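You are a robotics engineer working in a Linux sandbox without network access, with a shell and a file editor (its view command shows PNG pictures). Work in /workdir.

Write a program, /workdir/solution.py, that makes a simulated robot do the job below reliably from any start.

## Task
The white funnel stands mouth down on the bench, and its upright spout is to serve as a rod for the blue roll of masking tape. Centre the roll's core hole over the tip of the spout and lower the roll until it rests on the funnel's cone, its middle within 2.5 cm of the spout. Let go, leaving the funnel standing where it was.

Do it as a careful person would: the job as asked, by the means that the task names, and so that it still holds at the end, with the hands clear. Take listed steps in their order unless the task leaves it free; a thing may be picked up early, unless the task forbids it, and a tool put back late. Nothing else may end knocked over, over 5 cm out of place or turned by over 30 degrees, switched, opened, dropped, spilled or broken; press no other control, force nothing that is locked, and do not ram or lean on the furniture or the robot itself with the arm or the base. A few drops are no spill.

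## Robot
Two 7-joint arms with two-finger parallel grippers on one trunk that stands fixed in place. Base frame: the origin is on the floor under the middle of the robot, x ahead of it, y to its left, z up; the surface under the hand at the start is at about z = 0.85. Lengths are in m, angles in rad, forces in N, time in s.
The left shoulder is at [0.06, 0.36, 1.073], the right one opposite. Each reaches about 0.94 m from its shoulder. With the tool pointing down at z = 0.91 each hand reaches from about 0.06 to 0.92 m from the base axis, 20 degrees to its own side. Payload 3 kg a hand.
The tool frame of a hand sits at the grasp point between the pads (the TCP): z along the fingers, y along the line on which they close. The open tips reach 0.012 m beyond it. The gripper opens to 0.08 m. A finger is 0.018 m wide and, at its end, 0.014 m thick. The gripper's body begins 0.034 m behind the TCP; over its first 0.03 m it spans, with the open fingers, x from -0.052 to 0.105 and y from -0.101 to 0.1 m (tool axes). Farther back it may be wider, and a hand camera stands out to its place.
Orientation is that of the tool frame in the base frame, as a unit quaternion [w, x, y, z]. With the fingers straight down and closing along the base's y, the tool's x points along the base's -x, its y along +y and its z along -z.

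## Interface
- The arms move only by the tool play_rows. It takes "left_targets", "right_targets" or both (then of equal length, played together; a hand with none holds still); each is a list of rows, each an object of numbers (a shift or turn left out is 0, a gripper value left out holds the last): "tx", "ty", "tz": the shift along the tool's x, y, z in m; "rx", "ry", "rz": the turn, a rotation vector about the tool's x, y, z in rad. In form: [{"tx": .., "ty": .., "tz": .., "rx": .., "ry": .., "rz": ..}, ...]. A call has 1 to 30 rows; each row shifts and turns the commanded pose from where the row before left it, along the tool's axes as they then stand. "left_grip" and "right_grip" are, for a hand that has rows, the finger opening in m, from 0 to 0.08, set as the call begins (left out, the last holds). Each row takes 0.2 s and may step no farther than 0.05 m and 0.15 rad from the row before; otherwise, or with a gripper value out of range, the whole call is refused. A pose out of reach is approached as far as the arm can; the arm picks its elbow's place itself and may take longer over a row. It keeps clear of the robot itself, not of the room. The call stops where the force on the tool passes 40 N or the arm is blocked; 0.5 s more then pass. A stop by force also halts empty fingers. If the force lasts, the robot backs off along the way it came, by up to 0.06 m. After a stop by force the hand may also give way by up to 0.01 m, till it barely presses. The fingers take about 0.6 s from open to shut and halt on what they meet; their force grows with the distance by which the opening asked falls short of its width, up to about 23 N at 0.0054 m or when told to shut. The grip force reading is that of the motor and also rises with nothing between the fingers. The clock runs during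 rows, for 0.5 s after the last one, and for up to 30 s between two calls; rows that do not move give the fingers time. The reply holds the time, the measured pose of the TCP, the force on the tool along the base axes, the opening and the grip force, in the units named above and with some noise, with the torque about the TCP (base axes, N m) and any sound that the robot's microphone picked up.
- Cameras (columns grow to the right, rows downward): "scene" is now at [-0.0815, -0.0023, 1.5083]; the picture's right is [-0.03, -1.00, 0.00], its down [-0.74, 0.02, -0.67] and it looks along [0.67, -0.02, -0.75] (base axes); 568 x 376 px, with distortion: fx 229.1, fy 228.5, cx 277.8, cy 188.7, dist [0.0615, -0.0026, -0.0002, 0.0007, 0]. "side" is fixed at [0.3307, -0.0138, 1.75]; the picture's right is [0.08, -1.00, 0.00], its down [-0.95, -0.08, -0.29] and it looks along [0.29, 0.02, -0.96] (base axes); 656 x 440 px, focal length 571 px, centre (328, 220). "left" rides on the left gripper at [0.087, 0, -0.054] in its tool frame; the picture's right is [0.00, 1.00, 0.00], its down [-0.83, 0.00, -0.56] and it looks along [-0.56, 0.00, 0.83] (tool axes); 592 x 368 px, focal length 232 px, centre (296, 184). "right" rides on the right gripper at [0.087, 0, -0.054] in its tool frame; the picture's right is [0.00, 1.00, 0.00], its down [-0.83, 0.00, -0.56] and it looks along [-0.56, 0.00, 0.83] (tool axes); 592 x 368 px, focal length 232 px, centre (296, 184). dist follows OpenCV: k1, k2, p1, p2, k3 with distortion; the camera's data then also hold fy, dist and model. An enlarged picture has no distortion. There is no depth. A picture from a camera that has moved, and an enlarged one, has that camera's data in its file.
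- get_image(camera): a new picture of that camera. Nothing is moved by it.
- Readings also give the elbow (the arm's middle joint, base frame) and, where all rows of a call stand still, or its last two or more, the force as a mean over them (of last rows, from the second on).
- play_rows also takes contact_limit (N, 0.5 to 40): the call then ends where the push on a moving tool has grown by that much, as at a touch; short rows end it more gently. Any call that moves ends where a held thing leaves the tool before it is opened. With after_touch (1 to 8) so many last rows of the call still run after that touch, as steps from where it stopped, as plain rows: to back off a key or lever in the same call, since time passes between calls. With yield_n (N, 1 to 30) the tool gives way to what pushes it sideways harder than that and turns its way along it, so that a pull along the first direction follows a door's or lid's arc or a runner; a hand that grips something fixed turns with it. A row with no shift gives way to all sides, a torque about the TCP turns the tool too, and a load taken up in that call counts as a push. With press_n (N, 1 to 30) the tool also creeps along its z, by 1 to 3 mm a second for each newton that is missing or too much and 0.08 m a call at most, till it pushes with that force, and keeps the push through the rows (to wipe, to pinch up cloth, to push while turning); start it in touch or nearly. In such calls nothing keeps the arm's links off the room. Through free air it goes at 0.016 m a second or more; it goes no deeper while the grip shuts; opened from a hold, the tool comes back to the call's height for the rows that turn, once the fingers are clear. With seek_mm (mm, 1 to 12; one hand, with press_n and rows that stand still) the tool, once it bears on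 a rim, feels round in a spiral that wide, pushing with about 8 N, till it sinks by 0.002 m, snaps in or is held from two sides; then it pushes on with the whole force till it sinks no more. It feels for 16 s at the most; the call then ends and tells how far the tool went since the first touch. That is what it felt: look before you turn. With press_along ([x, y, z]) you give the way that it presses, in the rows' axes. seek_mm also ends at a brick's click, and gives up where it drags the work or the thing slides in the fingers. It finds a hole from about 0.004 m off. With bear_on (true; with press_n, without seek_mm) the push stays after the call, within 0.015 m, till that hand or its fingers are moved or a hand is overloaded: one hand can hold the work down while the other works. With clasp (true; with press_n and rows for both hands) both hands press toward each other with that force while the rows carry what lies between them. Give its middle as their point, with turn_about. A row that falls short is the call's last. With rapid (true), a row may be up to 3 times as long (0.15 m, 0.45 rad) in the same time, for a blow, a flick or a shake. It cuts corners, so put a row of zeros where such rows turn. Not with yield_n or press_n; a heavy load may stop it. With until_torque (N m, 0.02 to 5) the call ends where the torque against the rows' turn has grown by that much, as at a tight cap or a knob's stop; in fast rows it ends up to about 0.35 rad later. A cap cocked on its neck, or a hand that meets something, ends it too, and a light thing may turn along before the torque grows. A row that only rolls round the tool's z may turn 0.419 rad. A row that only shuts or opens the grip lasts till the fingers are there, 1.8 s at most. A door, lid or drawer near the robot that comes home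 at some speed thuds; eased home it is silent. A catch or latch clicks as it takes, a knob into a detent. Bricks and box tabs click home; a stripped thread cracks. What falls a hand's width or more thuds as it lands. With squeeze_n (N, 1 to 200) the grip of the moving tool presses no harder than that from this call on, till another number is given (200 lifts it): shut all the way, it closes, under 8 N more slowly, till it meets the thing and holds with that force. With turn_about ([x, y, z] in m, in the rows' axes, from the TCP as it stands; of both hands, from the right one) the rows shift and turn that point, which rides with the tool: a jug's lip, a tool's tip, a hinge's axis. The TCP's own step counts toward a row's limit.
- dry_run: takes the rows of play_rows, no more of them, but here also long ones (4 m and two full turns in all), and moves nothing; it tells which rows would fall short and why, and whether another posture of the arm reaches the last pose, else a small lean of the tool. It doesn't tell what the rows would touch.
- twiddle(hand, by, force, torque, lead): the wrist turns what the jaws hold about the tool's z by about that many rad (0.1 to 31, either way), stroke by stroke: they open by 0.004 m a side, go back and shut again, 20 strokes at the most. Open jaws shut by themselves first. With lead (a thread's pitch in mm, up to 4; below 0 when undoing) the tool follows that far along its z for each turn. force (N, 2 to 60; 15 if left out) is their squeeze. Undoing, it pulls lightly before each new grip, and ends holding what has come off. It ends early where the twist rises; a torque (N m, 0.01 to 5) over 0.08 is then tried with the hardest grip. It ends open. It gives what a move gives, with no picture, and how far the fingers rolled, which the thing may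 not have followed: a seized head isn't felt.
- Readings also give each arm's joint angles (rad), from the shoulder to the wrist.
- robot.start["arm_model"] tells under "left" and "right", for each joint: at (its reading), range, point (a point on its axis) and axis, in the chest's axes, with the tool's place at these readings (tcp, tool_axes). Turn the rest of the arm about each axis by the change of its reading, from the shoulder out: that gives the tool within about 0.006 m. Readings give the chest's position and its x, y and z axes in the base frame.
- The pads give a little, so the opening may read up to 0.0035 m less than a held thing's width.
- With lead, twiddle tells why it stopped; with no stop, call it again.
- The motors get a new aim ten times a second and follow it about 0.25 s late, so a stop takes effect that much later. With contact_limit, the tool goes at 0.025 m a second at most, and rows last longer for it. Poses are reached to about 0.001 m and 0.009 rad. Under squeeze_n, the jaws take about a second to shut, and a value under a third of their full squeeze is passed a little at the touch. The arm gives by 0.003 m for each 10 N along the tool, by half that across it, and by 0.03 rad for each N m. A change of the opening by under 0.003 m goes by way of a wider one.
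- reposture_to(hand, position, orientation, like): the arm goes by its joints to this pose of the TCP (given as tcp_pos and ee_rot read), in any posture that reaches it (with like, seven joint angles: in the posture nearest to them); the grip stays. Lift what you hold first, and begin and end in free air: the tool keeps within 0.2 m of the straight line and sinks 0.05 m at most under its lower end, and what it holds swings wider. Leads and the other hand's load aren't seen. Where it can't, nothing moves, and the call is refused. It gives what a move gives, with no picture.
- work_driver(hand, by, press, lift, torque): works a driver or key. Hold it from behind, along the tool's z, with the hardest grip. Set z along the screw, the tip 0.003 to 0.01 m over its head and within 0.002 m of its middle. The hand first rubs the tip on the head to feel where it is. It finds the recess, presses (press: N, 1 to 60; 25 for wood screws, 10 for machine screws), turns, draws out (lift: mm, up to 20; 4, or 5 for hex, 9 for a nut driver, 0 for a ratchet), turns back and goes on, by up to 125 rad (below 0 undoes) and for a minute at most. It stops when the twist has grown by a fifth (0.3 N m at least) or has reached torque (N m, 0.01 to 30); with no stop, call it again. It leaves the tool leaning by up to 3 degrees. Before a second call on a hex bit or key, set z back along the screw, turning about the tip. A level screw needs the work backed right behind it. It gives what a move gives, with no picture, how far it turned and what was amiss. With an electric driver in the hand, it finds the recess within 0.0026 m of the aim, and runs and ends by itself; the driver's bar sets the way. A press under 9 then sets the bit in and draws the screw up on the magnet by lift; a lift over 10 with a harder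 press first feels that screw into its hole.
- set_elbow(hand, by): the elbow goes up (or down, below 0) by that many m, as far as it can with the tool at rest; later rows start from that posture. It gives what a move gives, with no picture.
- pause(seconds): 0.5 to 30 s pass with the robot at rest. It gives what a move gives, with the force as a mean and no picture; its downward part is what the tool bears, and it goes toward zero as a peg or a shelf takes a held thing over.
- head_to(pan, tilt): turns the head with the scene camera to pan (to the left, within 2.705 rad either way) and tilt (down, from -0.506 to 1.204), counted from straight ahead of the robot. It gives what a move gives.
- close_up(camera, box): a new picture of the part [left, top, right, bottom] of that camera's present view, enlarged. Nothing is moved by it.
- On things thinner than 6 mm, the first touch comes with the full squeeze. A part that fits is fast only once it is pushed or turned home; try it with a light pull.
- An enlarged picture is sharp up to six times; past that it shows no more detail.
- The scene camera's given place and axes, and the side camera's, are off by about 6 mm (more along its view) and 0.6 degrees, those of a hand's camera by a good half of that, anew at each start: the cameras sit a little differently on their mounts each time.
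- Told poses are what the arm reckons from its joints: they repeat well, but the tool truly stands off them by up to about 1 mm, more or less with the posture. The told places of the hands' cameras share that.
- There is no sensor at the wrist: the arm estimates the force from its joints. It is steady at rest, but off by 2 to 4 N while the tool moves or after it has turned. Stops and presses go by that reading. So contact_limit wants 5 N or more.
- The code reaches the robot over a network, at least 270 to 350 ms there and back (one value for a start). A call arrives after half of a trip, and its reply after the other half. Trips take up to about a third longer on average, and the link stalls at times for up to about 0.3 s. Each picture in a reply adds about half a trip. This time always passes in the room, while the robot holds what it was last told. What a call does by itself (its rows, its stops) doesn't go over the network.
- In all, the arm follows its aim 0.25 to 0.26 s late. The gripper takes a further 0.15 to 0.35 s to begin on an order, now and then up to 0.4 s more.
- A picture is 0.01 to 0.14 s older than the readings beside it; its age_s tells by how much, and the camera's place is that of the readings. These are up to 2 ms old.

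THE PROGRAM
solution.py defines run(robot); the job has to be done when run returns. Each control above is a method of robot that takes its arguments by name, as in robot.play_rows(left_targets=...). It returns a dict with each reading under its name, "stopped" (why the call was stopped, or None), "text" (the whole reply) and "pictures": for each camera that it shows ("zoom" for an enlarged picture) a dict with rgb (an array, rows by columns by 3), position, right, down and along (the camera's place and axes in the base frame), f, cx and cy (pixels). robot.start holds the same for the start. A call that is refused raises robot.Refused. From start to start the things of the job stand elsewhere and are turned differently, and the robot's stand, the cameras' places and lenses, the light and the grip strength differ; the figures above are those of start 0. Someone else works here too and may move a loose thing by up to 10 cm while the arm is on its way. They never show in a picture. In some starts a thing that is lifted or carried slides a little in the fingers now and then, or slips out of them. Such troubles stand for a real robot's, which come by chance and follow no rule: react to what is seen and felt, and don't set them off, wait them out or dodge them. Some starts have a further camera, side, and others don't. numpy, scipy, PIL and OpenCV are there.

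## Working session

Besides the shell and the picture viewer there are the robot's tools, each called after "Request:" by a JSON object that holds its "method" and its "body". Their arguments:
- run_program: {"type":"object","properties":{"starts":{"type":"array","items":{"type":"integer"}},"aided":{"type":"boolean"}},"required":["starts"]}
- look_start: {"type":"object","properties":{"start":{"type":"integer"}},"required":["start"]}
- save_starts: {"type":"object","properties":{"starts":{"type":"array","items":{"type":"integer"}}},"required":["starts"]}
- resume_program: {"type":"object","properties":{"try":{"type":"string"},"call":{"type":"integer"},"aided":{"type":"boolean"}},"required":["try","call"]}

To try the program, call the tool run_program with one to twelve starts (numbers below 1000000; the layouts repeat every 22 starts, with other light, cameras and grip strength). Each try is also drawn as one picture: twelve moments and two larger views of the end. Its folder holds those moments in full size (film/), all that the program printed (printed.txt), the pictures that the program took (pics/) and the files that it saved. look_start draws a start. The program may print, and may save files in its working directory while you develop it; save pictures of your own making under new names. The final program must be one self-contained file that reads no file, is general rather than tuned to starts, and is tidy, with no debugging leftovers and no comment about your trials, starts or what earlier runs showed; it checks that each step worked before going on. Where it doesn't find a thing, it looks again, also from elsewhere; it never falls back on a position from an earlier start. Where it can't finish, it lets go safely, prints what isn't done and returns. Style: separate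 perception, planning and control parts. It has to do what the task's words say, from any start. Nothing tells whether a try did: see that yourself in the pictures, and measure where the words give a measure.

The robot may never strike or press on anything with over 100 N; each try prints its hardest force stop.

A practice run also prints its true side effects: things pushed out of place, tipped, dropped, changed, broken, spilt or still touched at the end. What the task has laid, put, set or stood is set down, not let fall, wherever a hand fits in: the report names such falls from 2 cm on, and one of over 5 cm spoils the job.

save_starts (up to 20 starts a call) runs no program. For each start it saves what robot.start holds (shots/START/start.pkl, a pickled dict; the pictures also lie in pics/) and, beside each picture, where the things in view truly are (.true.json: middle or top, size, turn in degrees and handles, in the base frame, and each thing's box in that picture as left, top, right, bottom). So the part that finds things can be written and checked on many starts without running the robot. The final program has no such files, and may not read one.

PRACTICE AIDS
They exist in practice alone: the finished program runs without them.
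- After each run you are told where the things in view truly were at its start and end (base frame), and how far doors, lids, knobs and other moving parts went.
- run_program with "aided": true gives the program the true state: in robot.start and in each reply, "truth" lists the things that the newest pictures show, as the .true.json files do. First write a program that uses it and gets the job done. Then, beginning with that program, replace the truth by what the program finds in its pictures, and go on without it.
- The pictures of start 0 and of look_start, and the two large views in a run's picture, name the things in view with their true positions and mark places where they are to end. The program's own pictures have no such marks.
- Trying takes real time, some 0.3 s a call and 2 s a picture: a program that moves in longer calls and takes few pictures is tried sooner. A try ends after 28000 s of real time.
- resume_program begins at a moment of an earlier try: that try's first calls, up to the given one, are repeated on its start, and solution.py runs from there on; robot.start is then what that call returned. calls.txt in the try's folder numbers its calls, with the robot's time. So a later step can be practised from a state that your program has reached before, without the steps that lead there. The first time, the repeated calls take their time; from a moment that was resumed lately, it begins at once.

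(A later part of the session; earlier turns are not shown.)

Request:
{"method": "run_program", "body": {"starts": [1,8,10,12], "aided": true}}

```text
start 1: the program crashed; ended at 94 s after 55 calls; force stops 0; side effects: masking tape is still touched; picture: runs/009_start1/film.png
truly, at the start (base frame, m): masking tape middle [0.632, 0.137, 0.862], turned 128.0 degrees; funnel middle [0.849, -0.167, 0.912], turned -78.0 degrees; cured resin cover middle [0.88, 0.22, 0.858], turned -101.0 degrees; sanding block middle [0.895, 0.075, 0.865], turned -18.0 degrees; resin bracket middle [0.895, 0.39, 0.87], turned -114.0 degrees
truly, at the end (base frame, m): masking tape middle [0.848, -0.158, 1.035], turned 113.0 degrees; funnel middle [0.849, -0.167, 0.912], turned -78.0 degrees; support scrap middle [0.975, -0.207, 0.865], turned -75.0 degrees; support scrap middle [0.975, -0.153, 0.865], turned -90.0 degrees; scrap tub middle [1.0, -0.18, 0.88], turned -90.0 degrees; support scrap middle [1.025, -0.207, 0.865], turned -45.0 degrees; support scrap middle [1.025, -0.153, 0.865], turned -60.0 degrees; sponge middle [1.02, -0.02, 0.866]; microfibre cloth middle [0.952, -0.432, 0.853], its own corners [[0.832, -0.309, 0.853], [0.827, -0.543, 0.854], [1.064, -0.55, 0.853], [1.069, -0.316, 0.853]], 100% lying open; sanding block middle [0.895, 0.075, 0.865], turned -18.0 degrees; glue stick cap middle [1.17, -0.01, 0.933], turned -90.0 degrees; glue stick middle [1.17, -0.01, 0.896], turned -90.0 degrees
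truly, parts that move: top drawer unit drawer slides from 0 (shut) to 375 (open) mm: 0 at the start, 0 to 0 on the way, 0 at the end; second drawer unit drawer slides from 0 (shut) to 375 (open) mm: 0 at the start, 0 to 0 on the way, 0 at the end
Setback: the spout's tip does not show through the core.
Traceback (most recent call last):
  File "solution.py", line 1038, in run
    offset = job.attempt()
  File "solution.py", line 802, in attempt
    heading = self.centre_over_spout()
  File "solution.py", line 964, in centre_over_spout
    raise Setback("the spout's tip does not show through the core")
<run_path>.Setback: the spout's tip does not show through the core

During handling of the above exception, another exception occurred:

Traceback (most recent call last):
  File "solution.py", line 1092, in run
    try: _run(spy)
         ~~~~^^^^^
  File "solution.py", line 1041, in run
    job.stand_clear()
    ~~~~~~~~~~~~~~~^^
  File "solution.py", line 1024, in stand_clear
    with suppress(Setback):
         ^^^^^^^^
NameError: name 'suppress' is not defined

start 8: the program ran to its end; ended at 68 s after 37 calls; force stops 0; side effects: none; picture: runs/009_start8/film.png
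truly, at the start (base frame, m): masking tape middle [0.561, 0.0, 0.862], turned -61.0 degrees; funnel middle [0.614, -0.263, 0.912], turned 90.0 degrees; sanding block middle [0.795, 0.075, 0.865], turned -18.0 degrees; cured resin cover middle [0.78, 0.22, 0.858], turned -101.0 degrees
truly, at the end (base frame, m): masking tape middle [0.613, -0.276, 0.896], turned -81.0 degrees; funnel middle [0.611, -0.266, 0.912], turned 90.0 degrees; support scrap middle [0.875, -0.207, 0.865], turned -75.0 degrees; support scrap middle [0.875, -0.153, 0.865], turned -90.0 degrees; scrap tub middle [0.9, -0.18, 0.88], turned -90.0 degrees; sanding block middle [0.795, 0.075, 0.865], turned -18.0 degrees; support scrap middle [0.925, -0.207, 0.865], turned -45.0 degrees; support scrap middle [0.925, -0.153, 0.865], turned -60.0 degrees; microfibre cloth middle [0.852, -0.432, 0.853], its own corners [[0.732, -0.309, 0.853], [0.727, -0.543, 0.854], [0.964, -0.55, 0.853], [0.969, -0.316, 0.853]], 100% lying open; sponge middle [0.92, -0.02, 0.866]
truly, parts that move: top drawer unit drawer slides from 0 (shut) to 375 (open) mm: 0 at the start, 0 to 0 on the way, 0 at the end; second drawer unit drawer slides from 0 (shut) to 375 (open) mm: 0 at the start, 0 to 0 on the way, 0 at the end
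Done: the roll rests on the cone, 2 mm from the spout.

start 10: the program crashed; ended at 93 s after 55 calls; force stops 0; side effects: masking tape is still touched; picture: runs/009_start10/film.png
truly, at the start (base frame, m): masking tape middle [0.514, 0.204, 0.862], turned 120.0 degrees; funnel middle [0.637, -0.408, 0.912], turned 77.0 degrees; cured resin cover middle [0.78, 0.22, 0.858], turned -101.0 degrees; sanding block middle [0.795, 0.075, 0.865], turned -18.0 degrees
truly, at the end (base frame, m): masking tape middle [0.635, -0.419, 1.036], turned 58.0 degrees; funnel middle [0.637, -0.408, 0.912], turned 77.0 degrees; microfibre cloth middle [0.852, -0.432, 0.853], its own corners [[0.732, -0.309, 0.853], [0.727, -0.543, 0.854], [0.964, -0.55, 0.853], [0.969, -0.316, 0.853]], 100% lying open; worn build platform middle [0.82, -0.68, 0.895], turned -90.0 degrees; support scrap middle [0.875, -0.207, 0.865], turned -75.0 degrees; scrap tub middle [0.9, -0.18, 0.88], turned -90.0 degrees; support scrap middle [0.875, -0.153, 0.865], turned -90.0 degrees; support scrap middle [0.925, -0.207, 0.865], turned -45.0 degrees
truly, parts that move: top drawer unit drawer slides from 0 (shut) to 375 (open) mm: 0 at the start, 0 to 0 on the way, 0 at the end; second drawer unit drawer slides from 0 (shut) to 375 (open) mm: 0 at the start, 0 to 0 on the way, 0 at the end
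Setback: the spout's tip does not show through the core.
Traceback (most recent call last):
  File "solution.py", line 1038, in run
    offset = job.attempt()
  File "solution.py", line 802, in attempt
    heading = self.centre_over_spout()
  File "solution.py", line 964, in centre_over_spout
    raise Setback("the spout's tip does not show through the core")
<run_path>.Setback: the spout's tip does not show through the core

During handling of the above exception, another exception occurred:

Traceback (most recent call last):
  File "solution.py", line 1092, in run
    try: _run(spy)
         ~~~~^^^^^
  File "solution.py", line 1041, in run
    job.stand_clear()
    ~~~~~~~~~~~~~~~^^
  File "solution.py", line 1024, in stand_clear
    with suppress(Setback):
         ^^^^^^^^
NameError: name 'suppress' is not defined

start 12: the program ran to its end; ended at 121 s after 73 calls; force stops 0; side effects: none; picture: runs/009_start12/film.png
truly, at the start (base frame, m): masking tape middle [0.56, 0.092, 0.862], turned 25.0 degrees; funnel middle [0.533, -0.263, 0.912], turned 60.0 degrees; cured resin cover middle [0.78, 0.17, 0.858], turned -101.0 degrees; microfibre cloth middle [0.852, -0.482, 0.853], its own corners [[0.732, -0.359, 0.853], [0.727, -0.593, 0.854], [0.964, -0.6, 0.853], [0.969, -0.366, 0.853]], 100% lying open; sanding block middle [0.795, 0.025, 0.865], turned -18.0 degrees; scrap tub middle [0.9, -0.23, 0.88], turned -90.0 degrees; resin bracket middle [0.795, 0.34, 0.87], turned -114.0 degrees
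truly, at the end (base frame, m): masking tape middle [0.528, -0.272, 0.897], turned 14.0 degrees; funnel middle [0.535, -0.266, 0.912], turned 60.0 degrees
truly, parts that move: top drawer unit drawer slides from 0 (shut) to 375 (open) mm: 0 at the start, 0 to 0 on the way, 0 at the end; second drawer unit drawer slides from 0 (shut) to 375 (open) mm: 0 at the start, 0 to 0 on the way, 0 at the end
Setback: stopped in row 10 (left hand): the held thing left the tool; the commanded pose is now the measured one.
Setback: stopped in row 9 (left hand): the held thing left the tool; the commanded pose is now the measured one.
Done: the roll rests on the cone, 3 mm from the spout.
```

```bash
cd /workdir/dev && ls -la && cat build.sh && cat p1_head.py p2_perc.py
```

```text
total 30308
drwxr-xr-x 2 agent agent    4096 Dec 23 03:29 .
drwxr-xr-x 7 agent agent    4096 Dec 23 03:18 ..
-rw-r--r-- 1 agent agent     219 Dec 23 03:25 build.sh
-rw-r--r-- 1 agent agent    1058 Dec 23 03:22 common.py
-rw-r--r-- 1 agent agent 5285748 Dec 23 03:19 e1.png
-rw-r--r-- 1 agent agent    2517 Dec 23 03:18 e1.py
-rw-r--r-- 1 agent agent    1800 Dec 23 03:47 e2.py
-rw-r--r-- 1 agent agent    1657 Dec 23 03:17 kin.py
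-rw-r--r-- 1 agent agent    1799 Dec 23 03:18 lib0.py
-rw-r--r-- 1 agent agent    2250 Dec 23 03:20 meas.py
-rw-r--r-- 1 agent agent 2064527 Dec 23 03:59 o.png
-rw-r--r-- 1 agent agent    3061 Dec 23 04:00 p1_head.py
-rw-r--r-- 1 agent agent   13818 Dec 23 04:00 p2_perc.py
-rw-r--r-- 1 agent agent    3068 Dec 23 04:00 p2b_perc.py
-rw-r--r-- 1 agent agent    9856 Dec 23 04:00 p3_plan.py
-rw-r--r-- 1 agent agent    3886 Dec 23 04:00 p4_ctl.py
-rw-r--r-- 1 agent agent   12729 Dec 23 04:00 p5_job.py
-rw-r--r-- 1 agent agent    2628 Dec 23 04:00 p9_debug.py
-rw-r--r-- 1 agent agent   13045 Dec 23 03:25 perc.py
-rw-r--r-- 1 agent agent 3894229 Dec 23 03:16 sheet_left0.png
-rw-r--r-- 1 agent agent 3810305 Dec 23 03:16 sheet_left12.png
-rw-r--r-- 1 agent agent 3792031 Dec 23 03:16 sheet_right0.png
-rw-r--r-- 1 agent agent 3879929 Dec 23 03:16 sheet_right12.png
-rw-r--r-- 1 agent agent 4105989 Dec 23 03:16 sheet_scene0.png
-rw-r--r-- 1 agent agent 4015277 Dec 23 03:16 sheet_scene12.png
-rw-r--r-- 1 agent agent   46418 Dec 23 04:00 sol.py
-rw-r--r-- 1 agent agent    1007 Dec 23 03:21 t_perc.py
cd /workdir/dev
cat p1_head.py p2_perc.py p2b_perc.py p3_plan.py p4_ctl.py p5_job.py > sol.py
if [ "$1" = final ]; then cp sol.py ../solution.py; else cat sol.py p9_debug.py > ../solution.py; fi
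python3 -c "import sol"
"""Thread the blue roll of masking tape onto the spout of the upturned white funnel.

The roll is wider than the gripper opens, so one hand pinches its wall. The hand
leans along the wall, which lets the spout rise past the gripper's body as the
roll comes down. Both things are found by fitting their outlines to pictures.
"""
from dataclasses import dataclass

import cv2
import numpy as np
from scipy.ndimage import map_coordinates
from scipy.spatial.distance import cdist
from scipy.spatial.transform import Rotation

HANDS = ("left", "right")
UP = np.array([0.0, 0.0, 1.0])
BENCH_Z = 0.85
SEARCH_AREA = ((0.30, 1.15), (-0.95, 0.95))

ROLL_RADIUS = 0.0563
ROLL_BLUE_RADIUS = 0.0413       # where the blue tape meets the cardboard core
ROLL_HOLE_RADIUS = 0.038
ROLL_HEIGHT = 0.025
LYING_Z = BENCH_Z + ROLL_HEIGHT / 2

# The funnel's profile, as (radius, height over the bench).
RIM = (0.0575, 0.006)
NECK = (0.0085, 0.072)
TIP = (0.0058, 0.125)
TIP_BORE = 0.0043
CONE_SLOPE = (RIM[0] - NECK[0]) / (NECK[1] - RIM[1])
TIP_Z = BENCH_Z + TIP[1]
SEAT_Z = LYING_Z + RIM[1] + (RIM[0] - ROLL_HOLE_RADIUS) / CONE_SLOPE


# ---------------------------------------------------------------- geometry

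def norm(v):
    return float(np.linalg.norm(v))


def unit(v):
    return v / np.maximum(np.linalg.norm(v, axis=-1, keepdims=True), 1e-12)


def level(angle):
    """Horizontal unit vectors at these angles from the base's x."""
    return np.stack([np.cos(angle), np.sin(angle), np.zeros_like(angle)], axis=-1)


def bearing(v):
    return np.arctan2(v[..., 1], v[..., 0])


def at_height(point, z):
    return np.array([point[0], point[1], z])


def gap(a, b):
    """Distance between two points as seen from above."""
    return norm((a - b)[:2])


def rotation(rotvec):
    return cv2.Rodrigues(np.asarray(rotvec, float))[0]


def turn_onto(a, b):
    """The smallest rotation that takes unit vector a to unit vector b."""
    axis = np.cross(a, b)
    return rotation(unit(axis) * np.arctan2(norm(axis), a @ b))


@dataclass
class Pose:
    """A tool pose; the columns of rot are the tool's axes."""
    pos: np.ndarray
    rot: np.ndarray

    def shifted(self, by):
        return Pose(self.pos + by, self.rot)

    def at_height(self, z):
        return Pose(at_height(self.pos, z), self.rot)


@dataclass
class Roll:
    """The roll's middle and the direction of its axis."""
    centre: np.ndarray
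    axis: np.ndarray

    @property
    def tilt(self):
        return float(np.arccos(min(1.0, abs(self.axis[2]))))

    def lies_flat(self, slack):
        return self.tilt < 0.06 and abs(self.centre[2] - LYING_Z) < slack

    def settled(self, slack):
        """Exactly flat on the bench if it is so within the slack, else as it is."""
        return Roll(at_height(self.centre, LYING_Z), UP) if self.lies_flat(slack) else self

    def relative_to(self, pose):
        return Roll(pose.rot.T @ (self.centre - pose.pos), pose.rot.T @ self.axis)

    def carried_by(self, pose):
        return Roll(pose.pos + pose.rot @ self.centre, pose.rot @ self.axis)


# -------------------------------------------------------------- perception

ROLL_SEEN = 0.52                # least support for which a fit counts
FUNNEL_SEEN = 0.45
TIP_SEEN = 0.6
ROUND = level(np.linspace(0, 2 * np.pi, 72, endpoint=False))


class Picture:
    """A picture with its camera model and the colour maps that the finders use."""

    def __init__(self, data):
        self.position = np.array(data["position"], float)
        self.axes = np.array([data["right"], data["down"], data["along"]], float)
        self.focal = np.array([data["f"], data.get("fy", data["f"])])
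        self.middle = np.array([data["cx"], data["cy"]]) - 0.5
        self.dist = np.array(data.get("dist", np.zeros(5)), float)
        rgb = cv2.GaussianBlur(np.asarray(data["rgb"], np.float32), (0, 0), 0.7)
        red, green, blue = np.moveaxis(rgb, 2, 0)
        self.blue_excess = blue - red
        self.blueness = (blue - red) / (blue + red + 12)
        self.whiteness = rgb.min(axis=2)
        self.log_whiteness = 60 * np.log(self.whiteness + 10)
        self.saturation = 1 - (self.whiteness + 6) / (rgb.max(axis=2) + 6)
        self.coloured = (np.ptp(rgb, axis=2) > 40) & (self.saturation > 0.3)
        self.floor = red > 1.7 * green

    def project(self, points):
        local = (points - self.position) @ self.axes.T
        xy = local[..., :2] / np.maximum(local[..., 2:], 1e-4)
        r2 = np.minimum((xy ** 2).sum(axis=-1, keepdims=True), 4.0)
        return self.middle + self.focal * xy * (1 + self.dist[0] * r2 + self.dist[1] * r2 ** 2)

    def rays(self, pixels):
        xy = ((pixels - self.middle) / self.focal).reshape(-1, 1, 2)
        xy = cv2.undistortPoints(xy, np.eye(3), self.dist).reshape(-1, 2)
        return unit(np.c_[xy, np.ones(len(xy))] @ self.axes)

    def shows(self, pixels):
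        rows, columns = self.whiteness.shape
        return ((pixels >= 2) & (pixels <= [columns - 3, rows - 3])).all(axis=-1)


def sample(image, pixels):
    return map_coordinates(image, [pixels[..., 1], pixels[..., 0]], order=1, mode="nearest")


def find_edges(image, pixels, normals, reach):
    """Along each normal, the offset and size of the steepest fall in the image."""
    steps = np.arange(-np.ceil(reach) - 1, np.ceil(reach) + 1.1, 0.5)
    profile = sample(image, pixels[:, None] + steps[:, None] * normals[:, None])
    fall, steps = profile[:, :-2] - profile[:, 2:], steps[1:-1]
    weighted = fall * (1 - 0.4 * np.abs(steps) / steps[-1])
    best = weighted[:, 1:-1].argmax(axis=1) + 1
    before, peak, after = (fall[np.arange(len(best)), best + k] for k in (-1, 0, 1))
    between = 0.25 * (after - before) / np.maximum(2 * peak - before - after, 1e-6)
    is_peak = (peak >= before) & (peak >= after)
    return steps[best] + np.clip(between, -0.25, 0.25), peak * is_peak


def fit_outline(picture, image, outline, guess, reach):
    """Fit outline(values) -> (points, outward directions, in use) to edges of the image.

    Returns the values and, for each point, whether it is in view and lies on an edge.
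    """
    values = np.array(guess, float)
    for window in np.maximum(reach * np.array([1, 0.8, 0.6, 0.45, 0.35]), 2.5):
        points, outward, used = outline(values)
        pixels = picture.project(points)
        normals = unit(picture.project(points + 1e-4 * outward) - pixels)
        in_view = used & picture.shows(pixels)
        offsets, sizes = find_edges(image, pixels, normals, window)
        found = in_view & (sizes > 3.0)
        if found.sum() < 10:
            return values, in_view, np.zeros_like(found)
        moved = [picture.project(outline(values + 1e-5 * step)[0]) - pixels
                 for step in np.eye(len(values))]
        slopes = np.stack([(m * normals).sum(axis=1) for m in moved], axis=1) / 1e-5
        found &= np.abs(slopes).max(axis=1) < 3e4
        change = np.zeros(len(values))
        for scale in np.geomspace(window, 0.2 * window, 6):
            weights = found / (1 + ((offsets - slopes @ change) / scale) ** 2) ** 2
            weighted = slopes.T * weights
            change = np.linalg.solve(weighted @ slopes + 10 * np.eye(len(values)),
                                     weighted @ offsets)
        values += change
    return values, in_view, found & (np.abs(offsets - slopes @ change) < np.clip(0.25 * reach, 1, 2))


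def across(tangents, points, outward, eye):
    """Directions that cross an outline squarely, as seen from the eye."""
    normals = unit(np.cross(tangents, points - eye))
    return normals * np.sign((normals * outward).sum(axis=-1, keepdims=True))


def pixels_for(picture, point, length):
    return length * picture.focal[0] / max((point - picture.position) @ picture.axes[2], 0.03)


def plane_grid(area, z, step):
    x, y = np.meshgrid(np.arange(*area[0], step), np.arange(*area[1], step))
    return np.c_[x.ravel(), y.ravel(), np.full(x.size, z)]


def best_places(places, scores, least, count=4):
    """The highest-scoring places that lie well apart."""
    chosen = []
    while len(chosen) < count and len(scores) and scores.max() > least:
        chosen.append(places[scores.argmax()])
        apart = np.linalg.norm(places - chosen[-1], axis=1) > 0.04
        places, scores = places[apart], scores[apart]
    return chosen


def ring_outline(centre, axis, inner, outer, eye):
    """The inner, then the outer border of a flat ring."""
    radial = ROUND @ turn_onto(UP, axis).T
    points = centre + np.r_[inner * radial, outer * radial]
    outward = np.r_[-radial, radial]
    outward = across(np.cross(axis, outward), points, outward, eye)
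    return points, outward, np.ones(len(points), bool)


def roll_outline(roll, eye):
    """The borders of the blue on the roll's upper face."""
    face = roll.centre + roll.axis * ROLL_HEIGHT / 2
    return ring_outline(face, roll.axis, ROLL_BLUE_RADIUS, ROLL_RADIUS, eye)


def fit_roll(picture, guess, slack=0.008, freedom=5):
    """Refine a roll in x and y, then z, then tilt, as far as freedom (2, 3 or 5) allows.

    Returns it with its support: the share of its outline that the picture bears out.
    """
    frame = turn_onto(UP, guess.axis)

    def shaped(values):
        v = np.r_[values, np.zeros(5 - freedom)]
        return Roll(guess.centre + v[:3], frame @ unit(np.array([v[3], v[4], 1.0])))

    values, in_view, on_edge = fit_outline(
        picture, picture.blue_excess, lambda v: roll_outline(shaped(v), picture.position),
        np.zeros(freedom), pixels_for(picture, guess.centre, slack))
    core, outer = (hit.sum() / max(seen.sum(), 0.6 * len(ROUND))
                   for hit, seen in zip(np.split(on_edge, 2), np.split(in_view, 2)))
    return shaped(values), 0.65 * core + 0.35 * outer


def flat_roll_guesses(picture):
    """Places on the bench where a blue ring surrounds something that isn't blue."""
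    tops = plane_grid(SEARCH_AREA, BENCH_Z + ROLL_HEIGHT, 0.005)

    def blue_share(radius, every):
        pixels = picture.project(tops[:, None] + radius * ROUND[::every])
        return ((sample(picture.blueness, pixels) > 0.2) & picture.shows(pixels)).mean(axis=1)

    band = (ROLL_RADIUS + ROLL_BLUE_RADIUS) / 2
    tops = tops[blue_share(band, 18) >= 0.5]
    scores = blue_share(band, 3) - blue_share(0.85 * ROLL_HOLE_RADIUS, 3)
    return [Roll(top - UP * ROLL_HEIGHT / 2, UP) for top in best_places(tops, scores, 0.5)]


def tilted_roll_guesses(picture):
    """For each hole in the blue, the two rolls whose core would look like it."""
    mask = (picture.blueness > 0.2).astype(np.uint8)
    contours, nesting = cv2.findContours(mask, cv2.RETR_CCOMP, cv2.CHAIN_APPROX_NONE)
    holes = [c for k, c in enumerate(contours) if nesting[0, k, 3] >= 0 and cv2.contourArea(c) > 60]
    guesses = []
    for hole in sorted(holes, key=cv2.contourArea)[-4:]:
        rays = picture.rays(hole[:, 0].astype(float))
        first, second = np.triu_indices(3)
        cone = np.zeros((3, 3))
        terms = rays[:, first] * rays[:, second]
        cone[first, second] = np.linalg.svd(terms, full_matrices=False)[2][-1]
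        cone += cone.T
        (low, middle, high), vectors = np.linalg.eigh(-cone * np.sign(np.linalg.det(cone)))
        if not low < 0 < middle:
            continue
        for sign in (1, -1):
            axis = unit(vectors @ [np.sqrt(middle - low), 0, sign * np.sqrt(high - middle)])
            axis *= -np.sign(axis @ rays[0])
            circle = rays / -(rays @ axis)[:, None]
            centre = np.linalg.solve(cone, axis)
            centre /= -(centre @ axis)
            scale = ROLL_BLUE_RADIUS / np.linalg.norm(circle - centre, axis=1).mean()
            guesses.append(Roll(picture.position + scale * centre - axis * ROLL_HEIGHT / 2, axis))
    return [guess for guess in guesses if could_rest(guess)]


def could_rest(roll):
    lowest = (roll.centre[2] - ROLL_RADIUS * np.sin(roll.tilt)
              - ROLL_HEIGHT / 2 * np.cos(roll.tilt))
    return -0.03 < lowest - BENCH_Z < 0.08 and roll.axis[2] > -0.2


def blue_wall_share(picture, roll):
    """How much of the outer wall that faces the camera is in fact blue."""
    radial = ROUND @ turn_onto(UP, roll.axis).T
    facing = radial[np.argsort(radial @ (roll.centre - picture.position))[:12]]
    wall = roll.centre + (ROLL_RADIUS - 0.002) * facing
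    return (sample(picture.blueness, picture.project(wall)) > 0.15).mean()


def locate_roll(pictures, *hints):
    """The roll and the picture that shows it best, or (None, None)."""
    fits = [(0.0, None, None)]
    for picture in pictures:
        for guesses, freedom, favour in ((flat_roll_guesses(picture), 3, 1.1),
                                         ([*tilted_roll_guesses(picture), *hints], 5, 1.0)):
            for roll, support in (fit_roll(picture, g, freedom=freedom) for g in guesses):
                if support > ROLL_SEEN and could_rest(roll):
                    merit = favour * support * (2 + blue_wall_share(picture, roll))
                    fits.append((merit / norm(roll.centre - picture.position) ** 0.3, roll, picture))
    return max(fits, key=lambda fit: fit[0])[1:]


def find_clutter(picture, roll):
    """Points on the coloured things that lie round the roll."""
    area = [(middle - 0.25, middle + 0.25) for middle in roll.centre[:2]]
    points = plane_grid(area, BENCH_Z + 0.02, 0.01)
    pixels = picture.project(points)
    taken = sample(np.float32(picture.coloured & ~picture.floor), pixels) > 0.9
    past_roll = np.cross(unit(points - picture.position), roll.centre - picture.position)
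    on_roll = np.linalg.norm(past_roll, axis=1) < ROLL_RADIUS + 0.008
    return points[taken & picture.shows(pixels) & ~on_roll] + 0.01 * UP


def funnel_outline(feet, eye):
    """Silhouettes of funnels that stand at feet (n by 3): rim, cone and spout."""
    feet = feet[:, None]
    to_eye = eye - feet
    away, above = np.linalg.norm(to_eye[..., :2], axis=-1), to_eye[..., 2]
    graze = np.arccos(np.clip((RIM[0] - CONE_SLOPE * (above - RIM[1])) / (away + 1e-6), -1, 1))
    part = np.tile(np.linspace(0.1, 0.9, 6), 2)
    side = np.repeat([1.0, -1.0], 6)

    def flank(angle, low, high):
        radial = level(bearing(to_eye) + angle * side)
        start, end = (feet + r * radial + z * UP for r, z in (low, high))
        return start + part[:, None] * (end - start), end - start, radial

    around = graze * np.linspace(-0.97, 0.97, 36)
    radial = level(bearing(to_eye) + around)
    far_side = (away * np.cos(around) < RIM[0])[..., None]
    rim = feet + RIM[0] * radial + far_side * RIM[1] * UP, np.cross(UP, radial), radial
    pieces = rim, flank(graze, RIM, NECK), flank(np.pi / 2, NECK, TIP)
    points, tangents, outward = (np.concatenate(p, axis=1) for p in zip(*pieces))
    spout_z = NECK[1] + part * (TIP[1] - NECK[1])
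    used = np.concatenate([np.ones(around.shape, bool), (graze < 2.7) & (part > 0),
                           away * spout_z > 1.1 * RIM[0] * (above - spout_z)], axis=1)
    return points, across(tangents, points, outward, eye), used


def fit_funnel(picture, guess, slack=0.008):
    """Refine the middle of the funnel's mouth; returns it with its support."""
    def outline(values):
        x, y, bloom = values
        feet = np.array([[x, y, BENCH_Z]])
        points, outward, used = (p[0] for p in funnel_outline(feet, picture.position))
        return points + bloom * outward, outward, used

    values, in_view, on_edge = fit_outline(picture, picture.log_whiteness, outline,
                                           [*guess[:2], 0.0], pixels_for(picture, guess, slack))
    right_size = abs(values[2]) < 0.005
    return at_height(values, BENCH_Z), right_size * on_edge.sum() / max(in_view.sum(), 30)


def funnel_contrast(picture, feet):
    """How far a funnel at each of these places would be white against a darker ground."""
    points, outward, used = funnel_outline(feet, picture.position)
    inner, outer = (picture.project(points + by * outward) for by in (-0.005, 0.008))
    light, dark = sample(picture.whiteness, inner), sample(picture.whiteness, outer)
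    contrast = np.clip((light - dark) / (0.3 * light + 1), 0, 1)
    contrast *= (sample(picture.saturation, inner) < 0.3) & picture.shows(outer)
    return (contrast * used).sum(axis=1) / used.sum(axis=1)


def find_funnels(picture):
    """Every (foot, support) of a funnel that the picture shows."""
    feet = plane_grid(SEARCH_AREA, BENCH_Z, 0.007)
    pixels = picture.project(feet[:, None] + 0.7 * RIM[0] * ROUND[::12] + RIM[1] * UP)
    pale = ((sample(picture.whiteness, pixels) > np.percentile(picture.whiteness, 55))
            & (sample(picture.saturation, pixels) < 0.3) & picture.shows(pixels))
    feet = feet[pale.mean(axis=1) > 0.6]
    guesses = best_places(feet, funnel_contrast(picture, feet), 0.5)
    return [fit_funnel(picture, guess) for guess in guesses]
```

```bash
cd /workdir/dev && cat p2b_perc.py p3_plan.py
```

```text
def locate_funnel(pictures):
    """The funnel's foot on which the pictures agree best, or None."""
    fits = [(foot, support * funnel_contrast(picture, foot[None])[0], norm(foot - picture.position))
            for picture in pictures for foot, support in find_funnels(picture)]
    fits = [fit for fit in fits if fit[1] > FUNNEL_SEEN]
    if not fits:
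        return None
    feet, supports, ranges = (np.array(column) for column in zip(*fits))
    together = np.linalg.norm(feet[:, None] - feet, axis=2) < 0.05
    group = together[(together @ supports ** 2).argmax()]
    return np.average(feet[group], axis=0, weights=(supports / ranges ** 2)[group] ** 2)


def locate_tip(picture, foot):
    """The funnel's foot, from the bright lip of a spout near the expected place, or None."""
    tips = plane_grid([(middle - 0.02, middle + 0.02) for middle in foot[:2]], TIP_Z, 0.0005)
    bore, lip, beyond = (
        sample(picture.log_whiteness, picture.project(tips[:, None] + radius * ROUND[::4]))
        for radius in (0.7 * TIP_BORE, (TIP_BORE + TIP[0]) / 2, 1.25 * TIP[0]))
    scores = (0.65 * np.tanh((lip - bore) / 12) + 0.35 * np.tanh((lip - beyond) / 6)).mean(axis=1)
    return at_height(tips[scores.argmax()], BENCH_Z) if scores.max() > TIP_SEEN else None


class HandCamera:
    """A hand camera's mount, with its error learnt from views of the roll on the bench."""

    SHIFT, TURN = 0.004, 0.006  # the errors to be expected

    def __init__(self, tool, picture):
        self.place = tool.rot.T @ (picture.position - tool.pos)
        self.axes = picture.axes @ tool.rot
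        self.forget()

    def forget(self):
        self.error = np.zeros(6)
        self.sightings = []
        self.calibrated = False

    def tool_pose(self, picture):
        rot = Rotation.from_matrix(picture.axes.T @ self.axes).as_matrix()
        return Pose(picture.position - rot @ self.place, rot)

    def correct(self, picture, tool):
        picture.position = picture.position + tool.rot @ self.error[:3]
        picture.axes = picture.axes @ rotation(tool.rot @ self.error[3:]).T

    def learn(self, tool, roll):
        """Take in one more sighting of the flat, unmoved roll; returns the roll, corrected."""
        sight = roll.relative_to(tool).centre - self.place
        effect = tool.rot @ np.c_[np.eye(3), np.cross(np.eye(3), sight).T]
        along = unit(tool.rot @ sight)
        weight = (np.eye(3) - 0.85 * np.outer(along, along)) / (0.0004 + 0.001 * norm(sight))
        self.sightings.append((roll.centre - effect @ self.error, effect, weight))
        prior = np.diag(np.repeat([1 / self.SHIFT, 1 / self.TURN], 3))
        rows, values = [np.c_[prior, np.zeros((6, 2))]], [np.zeros(6)]
        for seen, effect, weight in self.sightings:
            rows.append(weight @ np.c_[effect, -np.eye(3, 2)])
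            values.append(weight @ (LYING_Z * UP - seen))
        solution = np.linalg.lstsq(np.vstack(rows), np.concatenate(values), rcond=None)[0]
        self.error = solution[:6]
        return Roll(at_height(solution[6:], LYING_Z), UP)


# ---------------------------------------------------------------- planning

LEAN = np.radians(50)           # of the fingers from the vertical, camera uppermost
USABLE_LEAN = np.radians([44, 64])
TRAVEL_Z = TIP_Z + 0.06
PINCH_RADIUS = 0.0465           # from the roll's axis to the TCP
PINCH_HEIGHT = 0.0065           # of the TCP over the roll's middle
PINCH_AHEAD = 0.002             # centres the slanting pads on the wall
FINGER_CORNER = np.array([-0.009, 0.024, 0.012])    # lowest outer corner, pinching the wall
FINGER_PLAY = 0.002             # room that the inner finger needs in order to open
MOST_DIP = 12                   # degrees
OUTWARD_TURNS = np.radians(np.arange(15, 136, 15))
ROLL_VIEW_BACK = 0.12
FUNNEL_VIEW_BACK = 0.20


def tool_rot(heading, lean=LEAN):
    """Fingers leaning toward the heading and closing along a level line."""
    ahead = level(heading)
    z = np.sin(lean) * ahead - np.cos(lean) * UP
    x = np.cos(lean) * ahead + np.sin(lean) * UP
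    return np.c_[x, np.cross(z, x), z]


def pinch_pose(roll, heading, side):
    """The pose that pinches the wall, with the roll's middle on this side of the tool's y."""
    tilt, rot = turn_onto(UP, roll.axis), tool_rot(heading)
    offset = PINCH_HEIGHT * UP + PINCH_AHEAD * level(heading) - side * PINCH_RADIUS * rot[:, 1]
    return Pose(roll.centre + tilt @ offset, tilt @ rot)


def hold_is_usable(held):
    """Whether a roll held like this can be levelled and lowered over the spout."""
    lean = np.arctan2(held.axis[0], -held.axis[2])
    return USABLE_LEAN[0] < lean < USABLE_LEAN[1] and abs(held.axis[1]) < 0.3


def carry_pose(held, centre, heading, axis=UP):
    """The pose that gives the held roll this middle and axis."""
    rot = tool_rot(heading)
    rot = turn_onto(rot @ held.axis, axis) @ rot
    return Pose(centre - rot @ held.centre, rot)


def seat_pose(held, foot, heading):
    """The pose in which the roll's free side lies on the cone and the inner finger just clears it.

    The finger keeps the pinched side up, so the free side is dipped toward its final
    height; the roll then settles nearly level when it is let go.
    """
    side = np.sign(held.centre[1])
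    to_pinch = -side * tool_rot(heading)[:, 1]
    for dip in np.radians(np.arange(0, MOST_DIP + 1, 2)):
        axis = np.cos(dip) * UP - np.sin(dip) * to_pinch
        pose = carry_pose(held, np.zeros(3), heading, axis)
        finger = pose.pos + pose.rot @ (FINGER_CORNER * [1, side, 1])
        edge = -turn_onto(UP, axis) @ (ROLL_HOLE_RADIUS * to_pinch + ROLL_HEIGHT / 2 * UP)
        span = (finger - edge) @ to_pinch - FINGER_PLAY
        radius = (span + CONE_SLOPE * (finger[2] - edge[2])) / 2
        if radius > ROLL_HOLE_RADIUS - 0.001:
            break
    radius = min(radius, ROLL_HOLE_RADIUS)
    touch = foot - radius * to_pinch + (RIM[1] + (RIM[0] - radius) / CONE_SLOPE) * UP
    return pose.shifted(touch - edge)


def view_pose(point, heading, back):
    """A pose at travelling height from which the hand camera sees the point."""
    return Pose(at_height(point - back * level(heading), TRAVEL_Z), tool_rot(heading))


def first_view_pose(arm, roll, heading):
    """An upright view from across the pinch's heading, which shows up the camera's error."""
    place = roll.centre - 0.12 * level(arm.heading(roll.centre, 0))
    return Pose(at_height(place, TRAVEL_Z + 0.03), tool_rot(heading + 1.8 * arm.outward, 0.0))


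def park_pose(arm):
    """High up and out of the other arm's way, with the camera on the bench."""
    return Pose(arm.shoulder + [0.34, 0.06 * arm.outward, 0.30], tool_rot(2.3 * arm.outward, 0.0))


def funnel_points(foot):
    profile = np.r_[np.linspace(RIM, NECK, 5), np.linspace(NECK, TIP, 4)]
    return np.concatenate([foot + r * ROUND[::6] + z * UP for r, z in profile])


class Arm:
    """One arm's kinematics, to judge how comfortable and clear a pose is."""

    # Balls that cover the gripper, its camera and the wrist: tool x, y, z and radius.
    HAND = np.array([[0, y, -0.065, 0.038] for y in (-0.075, -0.04, 0, 0.04, 0.075)]
                    + [[0.087, 0, -0.06, 0.035], [0, 0, -0.14, 0.055], [0, 0, -0.21, 0.06]])
    FINGERS = np.array([[0, y, -0.005, 0.012] for y in (-0.028, 0.028)])

    def __init__(self, start, hand):
        model = start["arm_model"][hand]
        chest, axes = np.array(start["chest position"]), np.array(start["chest axes"])
        self.name = hand
        self.outward = 1 if hand == "left" else -1
        self.zero = np.array(model["at"])
        self.low, self.high = np.array(model["range"]).T
        self.points = chest + np.array(model["point"]) @ axes
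        self.axes = unit(np.array(model["axis"]) @ axes)
        self.tool = Pose(chest + np.array(model["tcp"]) @ axes,
                         (np.array(model["tool_axes"]) @ axes).T)
        self.shoulder = self.points[0]

    def heading(self, point, turn):
        """The way from the shoulder to the point, turned toward the arm's own side."""
        return bearing(point - self.shoulder) + self.outward * turn

    def forward(self, joints):
        rot, shift, points, axes = np.eye(3), np.zeros(3), [], []
        for point, axis, angle in zip(self.points, self.axes, joints - self.zero):
            points.append(rot @ point + shift)
            axes.append(rot @ axis)
            rot = rot @ rotation(axis * angle)
            shift = points[-1] - rot @ point
        tool = Pose(rot @ self.tool.pos + shift, rot @ self.tool.rot)
        return tool, np.array(points), np.array(axes)

    def solve(self, pose):
        """Elbow-up joint angles that reach the pose, or None."""
        swing = -self.outward * bearing(pose.pos - self.shoulder)
        joints = np.array([swing + 0.2, 0.6, 0.0, 1.8, -1.2, 1.0, -1.0])
        for _ in range(25):
            tool, points, axes = self.forward(joints)
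            turn = cv2.Rodrigues(pose.rot @ tool.rot.T)[0].ravel()
            miss = np.r_[pose.pos - tool.pos, 0.3 * turn]
            if norm(miss) < 0.001:
                return joints
            slopes = np.c_[np.cross(axes, tool.pos - points), 0.3 * axes].T
            slopes[:, 2] = 0
            step = slopes.T @ np.linalg.solve(slopes @ slopes.T + 2e-4 * np.eye(6), miss)
            joints = np.clip(joints + step / max(1, np.abs(step).max() / 0.4), self.low, self.high)
        return None

    def cost(self, pose, funnel=(), clutter=()):
        """Low for an easy, clear posture; infinite for one out of reach or in collision."""
        joints = self.solve(pose)
        if joints is None:
            return np.inf
        _, points, axes = self.forward(joints)
        forearm = np.r_[np.linspace(points[3], points[5], 5),
                        points[5] + np.outer([-0.08, 0.08], axes[5])]
        balls = np.r_[self.FINGERS, self.HAND]
        centres = np.r_[pose.pos + balls[:, :3] @ pose.rot.T, forearm]
        radii = np.r_[balls[:, 3], np.full(len(forearm), 0.06)]
        off_funnel, off_clutter = (
            (cdist(centres, things).min(axis=1) - radii).min() if len(things) else 1.0
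            for things in (funnel, clutter))
        over_bench = (centres[:, 2] - radii)[len(self.FINGERS):].min() - BENCH_Z
        to_limit = np.minimum(joints - self.low, self.high - joints).min()
        elbow_bend, wrist_bend = joints[3], joints[5]
        if over_bench < 0.005 or off_funnel < 0.005 or to_limit < 0.1 or elbow_bend < 0.7:
            return np.inf
        wishes = ((3, over_bench, 0.02), (3, off_funnel, 0.06), (1, off_funnel, 0.2),
                  (0.7, off_clutter, 0.02), (3, to_limit, 0.5), (2, elbow_bend - 0.7, 1.0),
                  (3, wrist_bend, 0.6))
        return sum(weight * max(0, 1 - has / wanted) ** 2 for weight, has, wanted in wishes)


@dataclass
class Pinch:
    """A way to hold the roll: which hand, which side of it and which heading."""
    cost: float
    hand: str
    side: int
    heading: float


def best_pinch(arm, roll, side, view_back, funnel=(), clutter=(), blocked=()):
    """The best heading for a roll that lies, or is to lie, like this."""
    options = []
    for turn in OUTWARD_TURNS:
        heading = arm.heading(roll.centre, turn)
        pose = pinch_pose(roll, heading, side)
        cost = 0.4 * (turn - 1.1) ** 2 + arm.cost(pose, funnel, clutter)
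        if np.isfinite(cost):
            cost += 0.5 * arm.cost(view_pose(pose.pos, heading, view_back))
            cost += 3 * abs(pose.pos[0] - roll.centre[0])
            cost += 3 * sum(gap(pose.pos, place) < 0.03 for place in blocked)
        options.append(Pinch(cost, arm.name, side, heading))
    return min(options, key=lambda pinch: pinch.cost)


def plan_seating(arm, side, foot):
    return best_pinch(arm, Roll(at_height(foot, SEAT_Z), UP), side, FUNNEL_VIEW_BACK)


def plan_pinch(arms, roll, foot, clutter, blocked):
    """The pinch that serves best at the roll and, if any can, at the funnel; or None."""
    def whole_cost(pinch):
        return pinch.cost + min(plan_seating(arms[pinch.hand], pinch.side, foot).cost, 20)

    best = min((best_pinch(arm, roll, side, ROLL_VIEW_BACK, funnel_points(foot), clutter, blocked)
                for arm in arms.values() for side in (1, -1)), key=whole_cost)
    return best if np.isfinite(best.cost) else None


def plan_rest(origin, foot, clutter, hand_over):
    """A free place for the roll: near where it lay or, to hand it over, where both arms reach."""
    places = np.linspace(origin, [origin[0], 0.0, origin[2]], 12)
    places = places[np.abs(places[:, 1] - origin[1]) < 0.18]
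    free = cdist(places[:, :2], foot[None, :2])[:, 0] > ROLL_RADIUS + RIM[0] + 0.03
    if len(clutter):
        free &= cdist(places[:, :2], clutter[:, :2]).min(axis=1) > ROLL_RADIUS + 0.005
    place = places[free][-1 if hand_over else 0] if free.any() else origin
    return at_height(place, LYING_Z)
```

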